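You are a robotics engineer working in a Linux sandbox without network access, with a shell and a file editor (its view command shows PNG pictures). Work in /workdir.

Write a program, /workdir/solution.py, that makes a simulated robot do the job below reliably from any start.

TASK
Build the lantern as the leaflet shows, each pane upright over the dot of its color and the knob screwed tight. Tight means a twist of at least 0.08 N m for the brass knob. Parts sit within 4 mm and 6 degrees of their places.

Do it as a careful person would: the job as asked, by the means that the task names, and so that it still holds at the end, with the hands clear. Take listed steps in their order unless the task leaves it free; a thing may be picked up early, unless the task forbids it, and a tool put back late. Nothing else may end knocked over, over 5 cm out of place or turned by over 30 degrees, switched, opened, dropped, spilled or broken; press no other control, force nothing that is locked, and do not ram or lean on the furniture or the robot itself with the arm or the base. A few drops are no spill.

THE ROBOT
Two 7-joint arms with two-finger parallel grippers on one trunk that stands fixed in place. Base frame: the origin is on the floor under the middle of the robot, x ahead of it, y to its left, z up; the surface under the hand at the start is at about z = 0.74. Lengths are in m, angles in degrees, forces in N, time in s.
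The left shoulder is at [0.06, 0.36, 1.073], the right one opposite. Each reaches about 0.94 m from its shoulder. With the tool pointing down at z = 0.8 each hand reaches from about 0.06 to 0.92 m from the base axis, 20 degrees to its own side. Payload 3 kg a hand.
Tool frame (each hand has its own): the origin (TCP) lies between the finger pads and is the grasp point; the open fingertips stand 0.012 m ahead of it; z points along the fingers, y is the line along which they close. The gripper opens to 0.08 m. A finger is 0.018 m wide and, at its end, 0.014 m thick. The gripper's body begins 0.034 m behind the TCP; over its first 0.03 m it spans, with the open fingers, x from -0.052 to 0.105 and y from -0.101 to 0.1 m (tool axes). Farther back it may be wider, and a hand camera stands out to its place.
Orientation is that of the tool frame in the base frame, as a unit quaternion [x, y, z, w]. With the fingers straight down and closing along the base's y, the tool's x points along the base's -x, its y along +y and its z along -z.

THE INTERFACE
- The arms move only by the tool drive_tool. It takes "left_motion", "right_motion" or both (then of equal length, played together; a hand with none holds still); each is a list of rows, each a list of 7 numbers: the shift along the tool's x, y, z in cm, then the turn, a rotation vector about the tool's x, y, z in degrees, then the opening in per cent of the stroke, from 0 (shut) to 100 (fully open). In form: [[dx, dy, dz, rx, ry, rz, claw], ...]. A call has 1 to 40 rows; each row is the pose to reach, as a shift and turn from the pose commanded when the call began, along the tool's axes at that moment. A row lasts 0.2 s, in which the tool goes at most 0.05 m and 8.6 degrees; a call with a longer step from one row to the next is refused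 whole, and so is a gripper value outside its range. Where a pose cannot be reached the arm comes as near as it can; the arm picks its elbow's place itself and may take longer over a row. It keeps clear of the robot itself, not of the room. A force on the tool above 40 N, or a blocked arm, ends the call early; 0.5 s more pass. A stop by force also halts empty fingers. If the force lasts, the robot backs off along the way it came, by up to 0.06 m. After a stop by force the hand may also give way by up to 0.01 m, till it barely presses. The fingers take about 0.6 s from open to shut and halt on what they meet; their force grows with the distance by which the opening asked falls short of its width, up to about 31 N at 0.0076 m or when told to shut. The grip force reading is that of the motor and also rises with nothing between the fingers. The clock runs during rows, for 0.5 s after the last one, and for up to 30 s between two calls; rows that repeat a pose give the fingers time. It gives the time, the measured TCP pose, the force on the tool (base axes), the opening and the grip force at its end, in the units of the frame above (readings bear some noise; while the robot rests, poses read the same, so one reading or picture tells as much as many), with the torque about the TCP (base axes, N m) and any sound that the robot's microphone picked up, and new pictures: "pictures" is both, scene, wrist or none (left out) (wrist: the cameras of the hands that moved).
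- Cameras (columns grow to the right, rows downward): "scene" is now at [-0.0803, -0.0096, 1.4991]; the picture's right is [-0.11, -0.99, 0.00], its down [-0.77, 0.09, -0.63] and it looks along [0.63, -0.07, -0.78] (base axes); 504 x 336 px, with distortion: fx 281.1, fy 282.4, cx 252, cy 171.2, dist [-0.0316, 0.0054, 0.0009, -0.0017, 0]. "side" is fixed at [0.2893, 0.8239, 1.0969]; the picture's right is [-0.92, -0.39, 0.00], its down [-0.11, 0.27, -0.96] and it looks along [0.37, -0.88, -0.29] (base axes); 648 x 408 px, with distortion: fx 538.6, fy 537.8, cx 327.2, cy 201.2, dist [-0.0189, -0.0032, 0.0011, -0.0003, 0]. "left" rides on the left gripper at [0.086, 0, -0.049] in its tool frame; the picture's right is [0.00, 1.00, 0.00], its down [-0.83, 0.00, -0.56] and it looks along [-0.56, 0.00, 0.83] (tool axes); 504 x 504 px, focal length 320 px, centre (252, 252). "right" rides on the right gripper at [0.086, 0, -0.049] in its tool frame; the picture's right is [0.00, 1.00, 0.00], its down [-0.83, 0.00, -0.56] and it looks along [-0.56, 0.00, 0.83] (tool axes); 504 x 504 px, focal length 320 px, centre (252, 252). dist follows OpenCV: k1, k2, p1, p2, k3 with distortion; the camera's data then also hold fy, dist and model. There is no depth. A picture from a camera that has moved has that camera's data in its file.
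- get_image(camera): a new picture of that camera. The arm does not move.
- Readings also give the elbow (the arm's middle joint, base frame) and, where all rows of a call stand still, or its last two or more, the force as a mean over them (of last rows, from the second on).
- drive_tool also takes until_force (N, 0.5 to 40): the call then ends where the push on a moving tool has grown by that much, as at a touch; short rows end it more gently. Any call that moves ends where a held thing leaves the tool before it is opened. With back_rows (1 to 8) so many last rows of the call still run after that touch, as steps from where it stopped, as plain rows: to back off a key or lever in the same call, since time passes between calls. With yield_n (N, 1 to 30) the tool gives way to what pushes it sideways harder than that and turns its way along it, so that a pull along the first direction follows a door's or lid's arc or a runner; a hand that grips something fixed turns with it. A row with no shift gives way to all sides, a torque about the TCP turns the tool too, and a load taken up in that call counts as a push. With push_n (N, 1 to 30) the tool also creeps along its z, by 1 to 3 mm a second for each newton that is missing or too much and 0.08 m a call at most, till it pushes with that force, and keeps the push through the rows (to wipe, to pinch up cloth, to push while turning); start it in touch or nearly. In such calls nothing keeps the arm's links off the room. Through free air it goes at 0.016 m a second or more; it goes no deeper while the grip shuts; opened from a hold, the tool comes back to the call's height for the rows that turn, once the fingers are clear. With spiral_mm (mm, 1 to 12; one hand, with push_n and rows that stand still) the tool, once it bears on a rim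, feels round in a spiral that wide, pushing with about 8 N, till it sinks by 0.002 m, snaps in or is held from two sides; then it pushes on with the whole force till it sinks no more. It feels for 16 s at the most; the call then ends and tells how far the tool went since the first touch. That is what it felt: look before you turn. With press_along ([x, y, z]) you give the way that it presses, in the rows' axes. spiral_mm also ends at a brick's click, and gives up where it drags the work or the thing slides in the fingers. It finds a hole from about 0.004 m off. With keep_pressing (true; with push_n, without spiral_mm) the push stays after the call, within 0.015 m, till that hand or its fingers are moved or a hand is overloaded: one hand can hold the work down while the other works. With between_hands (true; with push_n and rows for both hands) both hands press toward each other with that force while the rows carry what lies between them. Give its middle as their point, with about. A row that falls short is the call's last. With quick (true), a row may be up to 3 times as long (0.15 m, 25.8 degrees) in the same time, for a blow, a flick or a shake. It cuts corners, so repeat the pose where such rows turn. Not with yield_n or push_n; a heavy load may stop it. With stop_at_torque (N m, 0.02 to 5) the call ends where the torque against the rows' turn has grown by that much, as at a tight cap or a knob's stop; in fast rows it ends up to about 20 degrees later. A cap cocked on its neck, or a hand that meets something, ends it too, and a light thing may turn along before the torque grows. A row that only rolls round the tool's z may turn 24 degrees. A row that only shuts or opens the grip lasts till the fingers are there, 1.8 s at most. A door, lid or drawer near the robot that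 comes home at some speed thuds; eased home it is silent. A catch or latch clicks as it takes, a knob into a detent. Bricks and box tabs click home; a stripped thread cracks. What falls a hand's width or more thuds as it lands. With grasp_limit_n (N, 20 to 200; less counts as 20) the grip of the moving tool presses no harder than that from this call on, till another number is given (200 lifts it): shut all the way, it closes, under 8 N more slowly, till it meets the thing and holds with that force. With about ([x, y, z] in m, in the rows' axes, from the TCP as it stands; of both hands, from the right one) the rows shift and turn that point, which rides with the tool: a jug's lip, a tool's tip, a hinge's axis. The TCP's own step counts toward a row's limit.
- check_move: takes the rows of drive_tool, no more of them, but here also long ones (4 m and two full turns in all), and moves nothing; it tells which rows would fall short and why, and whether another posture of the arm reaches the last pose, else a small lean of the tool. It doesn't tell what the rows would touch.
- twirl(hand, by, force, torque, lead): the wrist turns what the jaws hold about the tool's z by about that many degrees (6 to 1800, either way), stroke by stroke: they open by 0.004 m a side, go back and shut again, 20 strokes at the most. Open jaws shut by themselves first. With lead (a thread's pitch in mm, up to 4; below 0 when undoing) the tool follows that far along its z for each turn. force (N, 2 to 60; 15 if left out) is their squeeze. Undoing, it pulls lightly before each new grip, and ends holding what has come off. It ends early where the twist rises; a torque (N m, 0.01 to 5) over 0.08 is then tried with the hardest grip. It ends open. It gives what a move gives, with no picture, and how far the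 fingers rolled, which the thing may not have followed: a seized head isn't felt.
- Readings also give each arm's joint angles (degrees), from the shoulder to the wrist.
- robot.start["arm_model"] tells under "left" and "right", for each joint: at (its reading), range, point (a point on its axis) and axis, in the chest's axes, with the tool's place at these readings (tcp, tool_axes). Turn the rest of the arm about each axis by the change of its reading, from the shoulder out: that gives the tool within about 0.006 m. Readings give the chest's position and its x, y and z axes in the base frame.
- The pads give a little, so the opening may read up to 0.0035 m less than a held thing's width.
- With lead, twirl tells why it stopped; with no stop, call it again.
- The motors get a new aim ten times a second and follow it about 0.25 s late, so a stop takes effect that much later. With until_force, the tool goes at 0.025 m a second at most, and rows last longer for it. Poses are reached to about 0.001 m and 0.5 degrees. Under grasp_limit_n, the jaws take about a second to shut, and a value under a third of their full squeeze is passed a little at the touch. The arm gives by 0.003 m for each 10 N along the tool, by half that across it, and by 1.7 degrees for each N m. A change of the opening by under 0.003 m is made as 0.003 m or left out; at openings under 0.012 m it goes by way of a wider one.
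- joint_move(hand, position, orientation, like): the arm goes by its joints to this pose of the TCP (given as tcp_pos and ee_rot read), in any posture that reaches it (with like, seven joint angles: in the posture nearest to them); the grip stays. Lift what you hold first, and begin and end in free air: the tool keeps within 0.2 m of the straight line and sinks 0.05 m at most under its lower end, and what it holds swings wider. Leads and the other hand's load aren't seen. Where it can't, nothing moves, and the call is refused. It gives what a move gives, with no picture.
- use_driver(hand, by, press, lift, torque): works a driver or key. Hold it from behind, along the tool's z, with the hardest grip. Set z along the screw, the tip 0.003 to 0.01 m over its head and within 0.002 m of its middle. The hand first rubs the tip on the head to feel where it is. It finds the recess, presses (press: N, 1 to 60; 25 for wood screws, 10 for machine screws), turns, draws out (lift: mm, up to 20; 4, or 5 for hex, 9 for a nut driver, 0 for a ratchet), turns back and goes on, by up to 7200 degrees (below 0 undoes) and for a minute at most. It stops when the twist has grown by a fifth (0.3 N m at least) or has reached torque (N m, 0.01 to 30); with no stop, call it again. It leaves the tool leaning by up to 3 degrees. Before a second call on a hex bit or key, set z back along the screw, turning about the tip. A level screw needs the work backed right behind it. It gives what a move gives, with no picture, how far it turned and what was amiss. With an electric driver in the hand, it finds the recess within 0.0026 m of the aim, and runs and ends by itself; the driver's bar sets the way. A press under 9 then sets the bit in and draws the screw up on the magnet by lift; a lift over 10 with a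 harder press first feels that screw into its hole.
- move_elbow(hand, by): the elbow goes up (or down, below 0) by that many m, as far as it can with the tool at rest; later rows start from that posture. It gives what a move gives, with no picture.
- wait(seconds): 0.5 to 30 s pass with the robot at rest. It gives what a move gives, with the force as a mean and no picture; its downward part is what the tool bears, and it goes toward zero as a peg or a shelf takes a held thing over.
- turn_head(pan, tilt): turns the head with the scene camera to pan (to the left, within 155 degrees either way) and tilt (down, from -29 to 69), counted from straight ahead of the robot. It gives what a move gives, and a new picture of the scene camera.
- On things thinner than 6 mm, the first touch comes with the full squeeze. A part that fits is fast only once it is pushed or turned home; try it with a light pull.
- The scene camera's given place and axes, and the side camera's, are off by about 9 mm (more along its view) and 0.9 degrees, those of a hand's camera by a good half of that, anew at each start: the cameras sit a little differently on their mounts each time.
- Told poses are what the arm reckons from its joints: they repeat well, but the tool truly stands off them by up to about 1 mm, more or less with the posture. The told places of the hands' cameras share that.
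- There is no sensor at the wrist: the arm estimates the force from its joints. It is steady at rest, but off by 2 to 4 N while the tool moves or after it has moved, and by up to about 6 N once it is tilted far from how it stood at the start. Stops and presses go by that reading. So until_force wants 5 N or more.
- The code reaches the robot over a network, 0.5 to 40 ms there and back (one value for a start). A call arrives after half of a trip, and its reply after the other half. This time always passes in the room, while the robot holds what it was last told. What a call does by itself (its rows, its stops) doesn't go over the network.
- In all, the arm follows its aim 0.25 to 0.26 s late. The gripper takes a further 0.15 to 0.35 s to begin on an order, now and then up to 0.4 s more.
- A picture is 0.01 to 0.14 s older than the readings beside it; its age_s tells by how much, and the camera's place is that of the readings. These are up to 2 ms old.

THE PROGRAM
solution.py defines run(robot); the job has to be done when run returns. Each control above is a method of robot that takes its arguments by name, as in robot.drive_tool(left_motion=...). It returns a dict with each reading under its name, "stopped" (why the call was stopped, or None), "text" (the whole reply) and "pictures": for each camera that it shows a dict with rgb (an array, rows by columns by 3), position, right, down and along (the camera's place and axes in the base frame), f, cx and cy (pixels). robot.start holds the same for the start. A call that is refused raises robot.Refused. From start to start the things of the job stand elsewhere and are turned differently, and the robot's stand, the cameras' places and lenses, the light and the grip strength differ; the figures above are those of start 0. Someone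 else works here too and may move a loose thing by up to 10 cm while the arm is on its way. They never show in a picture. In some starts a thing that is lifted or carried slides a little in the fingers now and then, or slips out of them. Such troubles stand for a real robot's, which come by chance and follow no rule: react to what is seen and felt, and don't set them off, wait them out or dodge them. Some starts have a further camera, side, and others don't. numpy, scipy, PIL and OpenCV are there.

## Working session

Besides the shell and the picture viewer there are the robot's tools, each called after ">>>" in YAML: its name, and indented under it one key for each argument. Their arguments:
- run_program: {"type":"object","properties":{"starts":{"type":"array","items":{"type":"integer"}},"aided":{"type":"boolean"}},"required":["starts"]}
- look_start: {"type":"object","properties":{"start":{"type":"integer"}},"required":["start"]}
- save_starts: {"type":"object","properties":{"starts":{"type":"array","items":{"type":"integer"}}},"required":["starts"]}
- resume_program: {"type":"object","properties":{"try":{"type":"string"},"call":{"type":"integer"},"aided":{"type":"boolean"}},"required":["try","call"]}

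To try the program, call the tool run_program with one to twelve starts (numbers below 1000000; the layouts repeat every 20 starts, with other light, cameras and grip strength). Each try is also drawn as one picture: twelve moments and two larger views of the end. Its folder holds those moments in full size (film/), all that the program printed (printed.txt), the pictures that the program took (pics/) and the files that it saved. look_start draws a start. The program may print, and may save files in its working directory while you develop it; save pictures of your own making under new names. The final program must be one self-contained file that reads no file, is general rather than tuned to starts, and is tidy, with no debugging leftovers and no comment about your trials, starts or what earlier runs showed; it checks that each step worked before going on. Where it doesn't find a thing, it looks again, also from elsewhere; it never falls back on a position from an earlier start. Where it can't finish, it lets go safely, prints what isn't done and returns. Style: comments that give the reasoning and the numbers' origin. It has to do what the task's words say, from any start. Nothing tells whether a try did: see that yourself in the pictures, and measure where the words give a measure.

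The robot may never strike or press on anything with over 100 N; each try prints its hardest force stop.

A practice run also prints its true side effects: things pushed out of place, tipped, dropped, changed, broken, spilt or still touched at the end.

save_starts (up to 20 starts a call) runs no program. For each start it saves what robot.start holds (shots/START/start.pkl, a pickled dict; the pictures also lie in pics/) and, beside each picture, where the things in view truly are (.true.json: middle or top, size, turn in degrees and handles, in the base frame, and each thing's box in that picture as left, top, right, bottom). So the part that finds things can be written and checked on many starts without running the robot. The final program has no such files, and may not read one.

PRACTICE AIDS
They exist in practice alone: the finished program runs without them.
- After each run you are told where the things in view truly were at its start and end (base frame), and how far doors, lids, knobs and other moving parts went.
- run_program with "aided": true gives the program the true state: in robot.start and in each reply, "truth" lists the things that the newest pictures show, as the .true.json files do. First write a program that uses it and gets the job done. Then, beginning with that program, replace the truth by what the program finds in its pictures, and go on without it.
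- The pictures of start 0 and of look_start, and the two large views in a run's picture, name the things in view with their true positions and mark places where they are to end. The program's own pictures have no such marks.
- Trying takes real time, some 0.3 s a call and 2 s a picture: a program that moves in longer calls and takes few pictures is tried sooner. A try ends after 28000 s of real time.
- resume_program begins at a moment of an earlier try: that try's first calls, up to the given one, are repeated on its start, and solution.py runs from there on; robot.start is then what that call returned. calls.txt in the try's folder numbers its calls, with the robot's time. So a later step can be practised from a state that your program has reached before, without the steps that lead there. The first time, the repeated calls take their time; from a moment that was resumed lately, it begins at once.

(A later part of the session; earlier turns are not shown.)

>>> run_program:
  starts: [16,3,8,14]

```text
start 16: the program ran to its end; ended at 1071 s after 637 calls; force stops 0; side effects: none; picture: runs/057_start16/film.png
truly, at the start (base frame, m): lantern base middle [0.495, 0.044, 0.752], turned 20.0 degrees; brass cup middle [0.423, -0.106, 0.75], turned 67.0 degrees; battery tea light middle [0.338, -0.17, 0.763], turned -55.0 degrees; grooved post middle [0.599, 0.323, 0.807], turned -64.0 degrees; grooved post middle [0.621, 0.278, 0.807], turned -154.0 degrees; grooved post middle [0.643, 0.233, 0.807], turned -64.0 degrees; grooved post middle [0.665, 0.188, 0.807], turned -154.0 degrees; red heart pane middle [0.61, -0.211, 0.794], turned -113.0 degrees; yellow star pane middle [0.537, -0.179, 0.794], turned -113.0 degrees; green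 fir pane middle [0.647, -0.227, 0.794], turned -113.0 degrees; blue flower pane middle [0.574, -0.195, 0.794], turned -113.0 degrees; top frame middle [0.474, 0.351, 0.749], turned -88.0 degrees; copper roof middle [0.468, -0.416, 0.771], turned -142.0 degrees; brass knob middle [0.428, -0.185, 0.755], turned -29.0 degrees; pane block middle [0.592, -0.203, 0.749], turned -113.0 degrees; post block middle [0.632, 0.256, 0.75], turned -64.0 degrees
truly, at the end (base frame, m): lantern base middle [0.496, 0.044, 0.752], turned 20.0 degrees; brass cup middle [0.496, 0.044, 0.768], turned 87.0 degrees; battery tea light middle [0.496, 0.044, 0.785], turned -36.0 degrees; grooved post middle [0.468, -0.015, 0.809], turned 20.0 degrees; grooved post middle [0.555, 0.017, 0.809], turned 110.0 degrees; grooved post middle [0.437, 0.072, 0.81], turned -71.0 degrees; grooved post middle [0.523, 0.103, 0.809], turned -160.0 degrees; red heart pane middle [0.511, 0.001, 0.813], turned -160.0 degrees; yellow star pane middle [0.539, 0.06, 0.813], turned -70.0 degrees; green fir pane middle [0.48, 0.087, 0.813], turned -160.0 degrees; blue flower pane middle [0.453, 0.028, 0.813], turned -70.0 degrees; top frame middle [0.496, 0.044, 0.872], turned -70.0 degrees; copper roof middle [0.496, 0.044, 0.904], turned -70.0 degrees; brass knob middle [0.496, 0.044, 0.941], turned -9.0 degrees
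The lantern is built, and its knob is tight.
#48 INJECT post 3.9 [0.52 0.10 0.92]; #57 FOUND post at [0.522 0.103 0.810] tilt 0; #74 slide blue pane 0.73 [2.2 6.4] -4.9; #75 LOWER blue pane short 110.2; #82 LOWER blue pane short 111.4; #83 set blue tilt 0; #84 regrip [6.2 -0.2 91.6]; #84 DROP blue pane 2.2s [0.401 -0.100 0.914] w 0.0 told; #91 FOUND blue pane at [0.350 -0.094 0.742] tilt 90; d; #98 regrip [0.5 0.2 92.4]; #98 hooked

start 3: the program ran to its end; ended at 1513 s after 874 calls; force stops 0; side effects: none; picture: runs/057_start3/film.png
truly, at the start (base frame, m): lantern base middle [0.563, 0.065, 0.752], turned -27.0 degrees; brass cup middle [0.432, 0.263, 0.75], turned -53.0 degrees; battery tea light middle [0.419, 0.114, 0.763], turned -11.0 degrees; grooved post middle [0.623, 0.426, 0.807], turned -63.0 degrees; grooved post middle [0.646, 0.381, 0.807], turned -153.0 degrees; grooved post middle [0.669, 0.337, 0.807], turned -63.0 degrees; grooved post middle [0.692, 0.292, 0.807], turned -153.0 degrees; red heart pane middle [0.647, -0.117, 0.794], turned -101.0 degrees; yellow star pane middle [0.569, -0.103, 0.794], turned -101.0 degrees; green fir pane middle [0.687, -0.125, 0.794], turned -101.0 degrees; blue flower pane middle [0.608, -0.11, 0.794], turned -101.0 degrees; top frame middle [0.469, 0.448, 0.749], turned -15.0 degrees; copper roof middle [0.651, -0.338, 0.771], turned 60.0 degrees; brass knob middle [0.478, -0.377, 0.755], turned -165.0 degrees; pane block middle [0.628, -0.114, 0.749], turned -101.0 degrees; post block middle [0.658, 0.359, 0.75], turned -63.0 degrees
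truly, at the end (base frame, m): lantern base middle [0.564, 0.064, 0.752], turned -25.0 degrees; brass cup middle [0.564, 0.064, 0.768], turned -70.0 degrees; battery tea light middle [0.564, 0.063, 0.785], turned -6.0 degrees; grooved post middle [0.586, 0.003, 0.809], turned 65.0 degrees; grooved post middle [0.625, 0.087, 0.809], turned 155.0 degrees; grooved post middle [0.503, 0.042, 0.809], turned -26.0 degrees; grooved post middle [0.541, 0.125, 0.809], turned -115.0 degrees; red heart pane middle [0.544, 0.023, 0.813], turned -25.0 degrees; yellow star pane middle [0.605, 0.044, 0.813], turned -116.0 degrees; green fir pane middle [0.583, 0.106, 0.813], turned -25.0 degrees; blue flower pane middle [0.522, 0.084, 0.813], turned 65.0 degrees; top frame middle [0.564, 0.064, 0.872], turned -115.0 degrees; copper roof middle [0.563, 0.064, 0.904], turned 65.0 degrees; brass knob middle [0.563, 0.064, 0.941], turned -131.0 degrees; post block middle [0.658, 0.36, 0.75], turned -63.0 degrees
The lantern is built, and its knob is tight.
#28 DROP post 1.3s [0.646 0.380 0.936] w 0.0 told; #37 FOUND post at [0.647 0.379 0.808] tilt 0; #74 INJECT blue pane 2.9 [0.53 0.06 1.00]; #81 FOUND blue pane at [0.543 -0.038 0.763] tilt 90; d; d; d; d; d; d; d; d; #123 regrip [1.4 0.0 92.0]; #123 hooked

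start 8: the program ran to its end; ended at 1985 s after 1151 calls; force stops 1, the hardest at 40 N; side effects: none; picture: runs/057_start8/film.png
truly, at the start (base frame, m): lantern base middle [0.541, 0.1, 0.752], turned -30.0 degrees; brass cup middle [0.382, 0.178, 0.75], turned 78.0 degrees; battery tea light middle [0.348, 0.071, 0.763], turned 5.0 degrees; grooved post middle [0.616, 0.407, 0.807], turned -84.0 degrees; grooved post middle [0.621, 0.358, 0.807], turned -174.0 degrees; grooved post middle [0.626, 0.308, 0.807], turned -84.0 degrees; grooved post middle [0.631, 0.258, 0.807], turned -174.0 degrees; red heart pane middle [0.601, -0.225, 0.794], turned -88.0 degrees; yellow star pane middle [0.521, -0.227, 0.794], turned -88.0 degrees; green fir pane middle [0.641, -0.223, 0.794], turned -88.0 degrees; blue flower pane middle [0.561, -0.226, 0.794], turned -88.0 degrees; top frame middle [0.405, 0.325, 0.749], turned -45.0 degrees; copper roof middle [0.406, -0.334, 0.771], turned 21.0 degrees; brass knob middle [0.653, -0.089, 0.755], turned -96.0 degrees; pane block middle [0.581, -0.225, 0.749], turned -88.0 degrees; post block middle [0.624, 0.333, 0.75], turned -84.0 degrees
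truly, at the end (base frame, m): lantern base middle [0.541, 0.099, 0.752], turned -30.0 degrees; brass cup middle [0.541, 0.099, 0.768], turned 78.0 degrees; battery tea light middle [0.542, 0.1, 0.785], turned -11.0 degrees; grooved post middle [0.604, 0.116, 0.809], turned 150.0 degrees; grooved post middle [0.558, 0.036, 0.809], turned 60.0 degrees; grooved post middle [0.478, 0.083, 0.809], turned -30.0 degrees; grooved post middle [0.525, 0.162, 0.809], turned -121.0 degrees; red heart pane middle [0.517, 0.06, 0.813], turned -30.0 degrees; yellow star pane middle [0.58, 0.075, 0.813], turned -121.0 degrees; green fir pane middle [0.564, 0.139, 0.813], turned 150.0 degrees; blue flower pane middle [0.501, 0.123, 0.813], turned -120.0 degrees; top frame middle [0.541, 0.099, 0.872], turned -31.0 degrees; copper roof middle [0.541, 0.099, 0.904], turned 60.0 degrees; brass knob middle [0.541, 0.099, 0.941], turned -20.0 degrees; post block middle [0.624, 0.333, 0.75], turned -84.0 degrees; pane block middle [0.581, -0.225, 0.749], turned -88.0 degrees
The lantern is built, and its knob is tight.
#20 moved tea light 72; notook; #42 INJECT post 2.3 [0.59 0.25 1.01]; #51 FOUND post at [0.620 0.303 0.823] tilt 0; #80 INJECT red pane 4.0 [0.52 0.06 1.00]; #87 FOUND red pane at [0.516 0.049 0.813] tilt 2; #96 INJECT green pane 3.8 [0.57 0.10 1.00]; #103 FOUND green pane at [0.672 -0.004 0.742] tilt 90; d; d; d; d; d; d; d; d; d; d; d; d; d; d; #175 regrip [0.4 -0.2 91.8]; #175 hooked

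start 14: the program ran to its end; ended at 1486 s after 870 calls; force stops 0; side effects: none; picture: runs/057_start14/film.png
truly, at the start (base frame, m): lantern base middle [0.607, -0.001, 0.752], turned -56.0 degrees; brass cup middle [0.704, 0.223, 0.75], turned 12.0 degrees; battery tea light middle [0.426, -0.112, 0.763], turned -79.0 degrees; grooved post middle [0.527, 0.338, 0.807], turned -76.0 degrees; grooved post middle [0.539, 0.289, 0.807], turned -166.0 degrees; grooved post middle [0.551, 0.241, 0.807], turned -76.0 degrees; grooved post middle [0.563, 0.192, 0.807], turned -166.0 degrees; red heart pane middle [0.52, -0.267, 0.794], turned -69.0 degrees; yellow star pane middle [0.446, -0.296, 0.794], turned -69.0 degrees; green fir pane middle [0.558, -0.252, 0.794], turned -69.0 degrees; blue flower pane middle [0.483, -0.281, 0.794], turned -69.0 degrees; top frame middle [0.403, 0.185, 0.749], turned -88.0 degrees; copper roof middle [0.582, -0.473, 0.771], turned -19.0 degrees; brass knob middle [0.394, 0.017, 0.755], turned 14.0 degrees; pane block middle [0.502, -0.274, 0.749], turned -69.0 degrees; post block middle [0.545, 0.265, 0.75], turned -76.0 degrees
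truly, at the end (base frame, m): lantern base middle [0.607, -0.001, 0.752], turned -57.0 degrees; brass cup middle [0.607, -0.001, 0.768], turned -3.0 degrees; battery tea light middle [0.607, 0.0, 0.785], turned -76.0 degrees; grooved post middle [0.594, -0.064, 0.809], turned 33.0 degrees; grooved post middle [0.621, 0.063, 0.809], turned -147.0 degrees; grooved post middle [0.544, 0.013, 0.809], turned -57.0 degrees; grooved post middle [0.671, -0.014, 0.809], turned 123.0 degrees; red heart pane middle [0.569, -0.026, 0.813], turned -57.0 degrees; yellow star pane middle [0.632, -0.039, 0.813], turned -148.0 degrees; green fir pane middle [0.646, 0.024, 0.813], turned -57.0 degrees; blue flower pane middle [0.582, 0.038, 0.813], turned -147.0 degrees; top frame middle [0.607, -0.001, 0.872], turned -57.0 degrees; copper roof middle [0.607, -0.001, 0.904], turned -56.0 degrees; brass knob middle [0.607, -0.001, 0.941], turned 3.0 degrees; pane block middle [0.502, -0.274, 0.749], turned -69.0 degrees; post block middle [0.545, 0.265, 0.75], turned -76.0 degrees
The lantern is built, and its knob is tight.
#59 INJECT blue pane 1.2 [0.48 -0.28 0.99]; #68 FOUND blue pane at [0.392 -0.317 0.751] tilt 102; #68 unwind True [16.5, -21.1, -16.2, 172.9, -38.7, 16.0, -127.3]; #72 unwind True [139.9, 97.1, -92.6, 173.8, 85.5, 82.7, -169.2]; d; #77 unwind True [-39.4, -98.8, 87.6, 173.7, 84.4, 84.7, -165.8]; d; #82 unwind True [-32.0, -98.6, 88.1, 173.8, 90.2, 83.8, -185.3]; d; d; d; d; d; d; #107 regrip [-2.3 -1.0 92.1]; #107 hooked; #107 DROP blue pane 2.5s [0.377 -0.117 0.938] w 0.0 told; #114 FOUND blue pane at [0.380 -0.127 0.789] tilt 0
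```

```bash
cd /workdir/dev; for n in 110 120 130 140; do echo $n $(cat s[0-9]_*.py | awk -v n=$n 'length>n' | wc -l); done; awk 'length>120 {print FILENAME":"FNR": "length}' s[0-9]_*.py | tr '\n' ' '; python -m black --version; python -m pycodestyle --version; grep -n -i -E "trial|earlier|start [0-9]|run [0-9]|debug|todo" s[0-9]_*.py
```

```text
110 87
120 47
130 26
140 5
s1_geometry.py:83: 132 s1_geometry.py:120: 124 s1_geometry.py:238: 124 s1_geometry.py:246: 139 s2_vision.py:180: 122 s2_vision.py:208: 128 s2_vision.py:247: 121 s2_vision.py:329: 132 s2_vision.py:383: 124 s2_vision.py:435: 126 s2_vision.py:443: 128 s2_vision.py:482: 125 s3_arm.py:41: 133 s3_arm.py:51: 125 s3_arm.py:75: 121 s3_arm.py:181: 137 s3_arm.py:185: 130 s3_arm.py:190: 122 s4_job.py:28: 128 s4_job.py:63: 122 s4_job.py:75: 125 s4_job.py:76: 138 s4_job.py:80: 143 s4_job.py:81: 139 s4_job.py:83: 167 s4_job.py:124: 134 s4_job.py:129: 138 s4_job.py:156: 126 s4_job.py:223: 135 s4_job.py:238: 132 s4_job.py:322: 145 s4_job.py:327: 121 s4_job.py:335: 129 s4_job.py:356: 135 s4_job.py:463: 132 s4_job.py:479: 133 s4_job.py:540: 156 s4_job.py:541: 140 s4_job.py:556: 147 s4_job.py:580: 140 s4_job.py:582: 130 s4_job.py:599: 122 s4_job.py:607: 140 s4_job.py:664: 137 s4_job.py:687: 140 s4_job.py:766: 140 s4_job.py:813: 140 s3_arm.py:236:        """Up to half a notch of an earlier order may still be open, and be made good as a whole one
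python3.13: No module named black
python3.13: No module named pycodestyle
```

View /workdir/runs/057_start14/film.png

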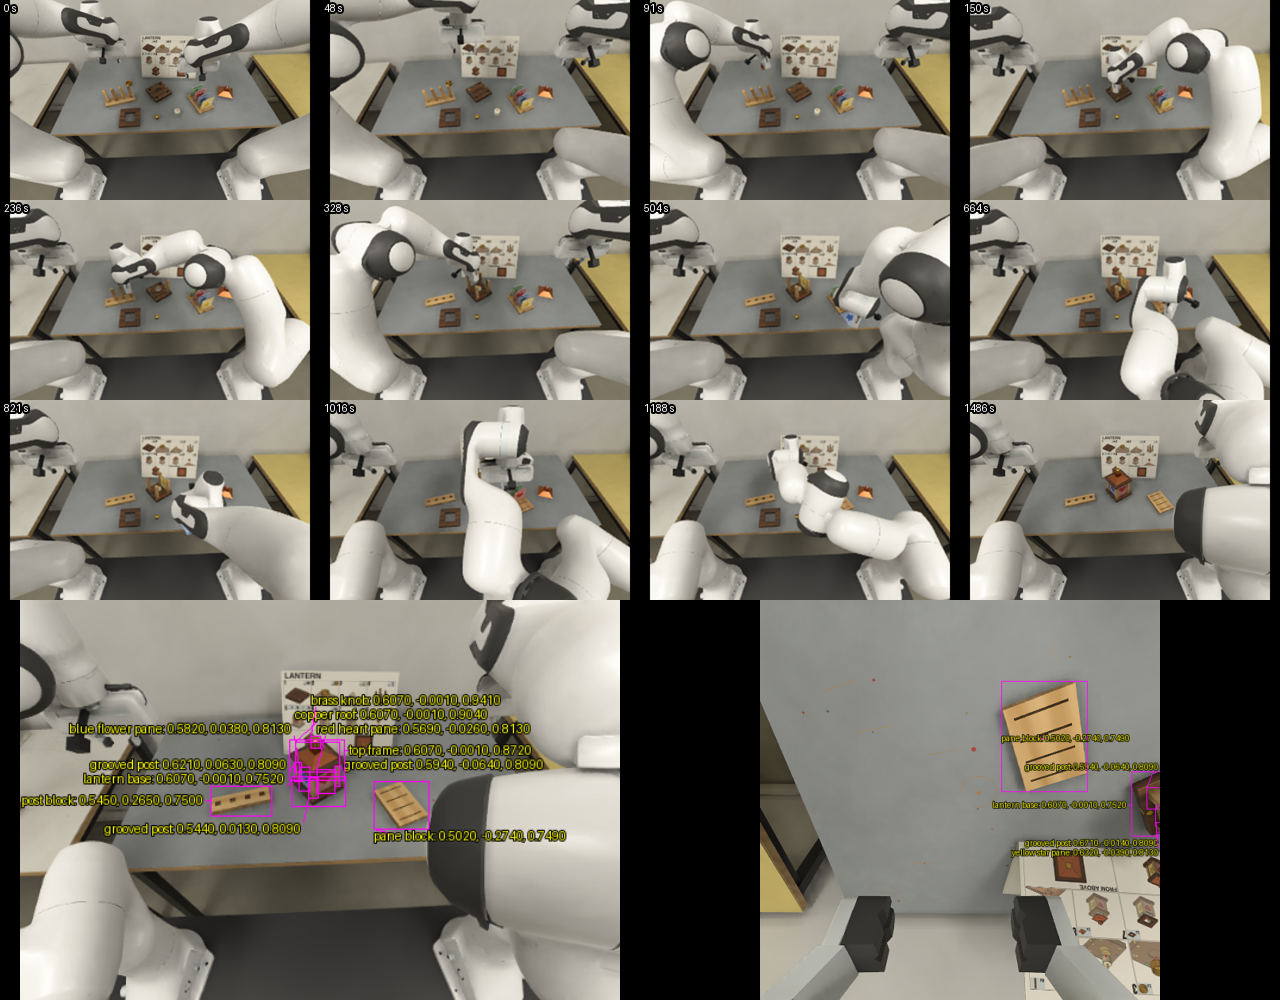

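```bash
cd /workdir/dev; awk 'length>120 {print FILENAME":"FNR":"$0}' s[0-9]_*.py; cat s[0-9]_*.py > /tmp/before.py
```

```text
s1_geometry.py:83:        return np.array([corner + unit(corners[(i + k) % 4] - corner) * bevel for i, corner in enumerate(corners) for k in (-1, 1)])
s1_geometry.py:120:        rest = np.r_[unit(b - a), normal, normal if other is None else other, crease, (1.0 if arc else 3.0 * n ** 0.33) / n]
s1_geometry.py:238:    shape = Shape(2.0).loft(*(circle(z, r, n=12) for z, r in ((27.2, 2.3), (32, 4.3), (40, 3.1), (46.5, 0.6))), sharp=False)
s1_geometry.py:246:    shape.loft(circle(12, 10.1), circle(15.1, 13.2), circle(25.1, 13.2), circle(28, 10.8), circle(30, 7.5), circle(31.3, 3.8), sharp=False)
s2_vision.py:180:                cut = -(planes[:, :3] @ apply(inverse(thing.pose), eye) + planes[:, 3]) / np.where(rate == 0, 1e-12, rate)
s2_vision.py:208:                matches.append((view, apply(inverse(body), points), normals, uv + offset[:, None] * normals, strength, weights))
s2_vision.py:247:        uv, normals = view.across(local @ turns.transpose(0, 2, 1) + places[:, None], heading @ turns.transpose(0, 2, 1))
s2_vision.py:329:    scores = np.array([sum(mean_under(plan, skin[layers == layer], yaw) * np.mean(layers == layer) for layer, plan in plans.items())
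s2_vision.py:383:    scores = np.array([(mean_under(top, strip, yaw) - mean_under(top, strip * [-1, 1, 1], yaw))[:, middle] for yaw in yaws])
s2_vision.py:435:        trust *= part.corners[:, 2].min() > TABLE - 8 * MM and not any(other.contains(part.middle[:3, 3]) for other in others)
s2_vision.py:443:    flat = Rotation.from_rotvec(random.uniform(0, 2 * np.pi, (count // 2, 1)) * UP) * CUBE[random.integers(24, size=count // 2)]
s2_vision.py:482:        rows = [between(stands, view.told @ nudge(*x[3:]) @ seen) / np.r_[[0.7 * MM] * 3, np.array([0.35, 0.35, 0.12]) * DEG]
s3_arm.py:41:    outside = np.stack([np.maximum(boxes[:, 0] - x, x - boxes[:, 1]), np.maximum(boxes[:, 2] - y, y - boxes[:, 3]), z - boxes[:, 4]])
s3_arm.py:51:               ((9, 30, 12), (-9, 30, 12), (34, 104, -34), (-34, 104, -34), (-52, 40, -60), (-90, 40, -135), (110, 25, -34))]
s3_arm.py:75:        tall = cv2.GaussianBlur(footprints([thing for thing in others if thing.top > TABLE + 0.04]), (0, 0), 0.05 / CELL)
s3_arm.py:181:        return {self.name + "_motion": [[*(between(origin, pose) * np.repeat([100, 1 / DEG], 3)).tolist(), self.claw] for pose in poses]}
s3_arm.py:185:        return [pose for a, b in zip([self.pose, *corners], corners) for pose in self.path(a, b, np.arange(1, count + 1) / count)]
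s3_arm.py:190:            return "would fall short" not in self.robot.check_move(**self.rows(self.pose, self.along(corners, 4)))["text"]
s4_job.py:28:    def __init__(self, name, shape, colours, width, grip, turns, entry, cores, aside=0.0, pitches=(0,), rests=(UP,), pose=None):
s4_job.py:63:    return max(itertools.permutations(range(len(scores))), key=lambda order: sum(row[k] for row, k in zip(scores, order)))
s4_job.py:75:        self.light = Part("tea light", light_shape(), ["white"], 38, 32, ALL_ROUND, CUP_Z + 20 - LIGHT_Z, [(0, 10), (0, 18)])
s4_job.py:76:        self.frame = Part("top frame", frame_shape(), ["dark wood"], 31, 16, QUARTERS, POST_Z + POST_TOP - FRAME_Z, [(0, 16)], aside=48.5)
s4_job.py:80:        self.posts = [Part("post", post_shape(), ["light wood"], 18, 113, QUARTERS, BASE_TOP - POST_Z, [(0, z) for z in (12, 37, 62, 88, 113)],
s4_job.py:81:                           pitches=(0, 12, 24, -12), rests=(UP, -UP), pose=upright(x * MM, 0, TABLE + 5 * MM)) for x in (-75, -25, 25, 75)]
s4_job.py:83:                           list(itertools.product((-31, 0, 31), (10, 49, 88))), pitches=(0, -12), pose=upright(0, y * MM, TABLE + 5 * MM)) for y in (-60, -20, 20, 60)]
s4_job.py:124:        hang = max(pose[2, 3] - min(underside(pose), apply(pose, load)[:, 2].min()) for pose in arm.along(arm.crossing(target, 0), 5))
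s4_job.py:129:            if self.leaflet not in self.scene or all(clearance(pose, 0.08, board) > 15 * MM for pose in arm.along(corners[:-1], 12)[11:]):
s4_job.py:156:        for dx, dy in ((-0.2, 0), (-0.1, 0.16), (-0.1, -0.16), (0.03, 0), (-0.28, -0.25), (0, -0.3), (0, 0.3), (-0.28, 0.25)):
s4_job.py:223:        scores = [sum(view.likeness([colour], view.project(apply(self.base.pose, dots))) for view in close) for colour in PANE_COLOURS]
s4_job.py:238:            search(group, views, self.scene, grid(x=slide, y=slide, rz=(2 * DEG * turns * far, DEG * far ** 0.5)), 1.5, first.level)
s4_job.py:322:        least -= 6 * MM * sum(by is arm and (np.abs(between(pose, where)) < [15 * MM] * 3 + [20 * DEG] * 3).all() for by, where in self.setbacks)
s4_job.py:327:        return max(thing.top for thing in self.others(part) if thing is not self.leaflet) + 25 * MM + part.grips[0][2, 3]
s4_job.py:335:            return best_of((self.room(arm, self.base.pose @ seat @ grip, part.opening, points, carried), seat) for seat in seats)
s4_job.py:356:            return best_of((self.room(arm, place @ grip, part.opening, points, carried) - 0.6 * MM * short, place) for place in places)
s4_job.py:463:            place = upright(*self.open_spot(part, arm), TABLE - part.corners[:, 2].min()) @ nudge(*-part.at * [1, 1, 0]) @ part.pose
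s4_job.py:479:        _, seat, grip = best_of((*choose(arm, grip), grip) for grip in pane.grips if (pane.pose @ grip)[:3, 1] @ arm.pose[:3, 1] > 0)
s4_job.py:540:            goals = sorted((upright(edge + 20 * MM, y, TABLE, turn) for y in np.arange(-0.44, 0.45, 0.04)), key=lambda goal: routes.cost[routes.cell(goal)])
s4_job.py:541:            goal = next((goal for goal in goals if self.hook_plan(part, upright(*goal[:2, 3] + [0.049, 0], TABLE + 1.5 * MM), seats)), None)
s4_job.py:556:                offers.append((min(room, 6 * MM) + 0.1 * room + 2 * MM * steps - 0.1 * np.linalg.norm(spot - middle), arm, start, opening, change))
s4_job.py:580:        search([part], [view], self.scene, grid(y=(2 * MM, 0.25 * MM), rx=(DEG, 0.5 * DEG), rz=(2 * DEG * turns, 0.5 * DEG)), 1.0, arm.pose)
s4_job.py:582:        search([part], [view], self.scene, grid(x=(8 * MM, MM), z=(10 * MM, MM), ry=(12 * DEG, DEG)), 1.3, arm.pose, caution=0.15)
s4_job.py:599:            fit([guide], [view], self.scene, [0.4 * MM, 0.4 * MM, 0, 0, 0, 0.5 * DEG * (guide is not self.cup)], (2, 1.5))
s4_job.py:607:        play = np.array([1.5, 0.2, 2.0, 1.5, 1.5, 0.35] if part in self.panes else [0.6, 0.6, 2.0, 0.6, 0.6, 1.0]) * np.repeat([MM, DEG], 3)
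s4_job.py:664:        for k, aside in enumerate(((0, 0), (0, 0), (0, 0), (1, 0), (-1, 0), (0, 1), (0, -1), (0, 0), (2, 0), (-2, 0), (1, 1), (-1, -1))):
s4_job.py:687:        seen = fit([part], [view], self.scene, [1 * MM, 1 * MM, 1 * MM, DEG, DEG, DEG], (4, 3, 2, 1.5)) > 0.3 and self.is_seated(part, seat)
s4_job.py:766:        offers = [best_of((self.plan(post, post.grips, self.seat_chooser(post, [seat]))[0], post, seat) for post in loose) for seat in free]
s4_job.py:813:    missing = [part.name for part in (job.cup, job.light, *job.posts, *job.panes, job.frame, job.roof, job.knob) if part not in job.lantern]
```

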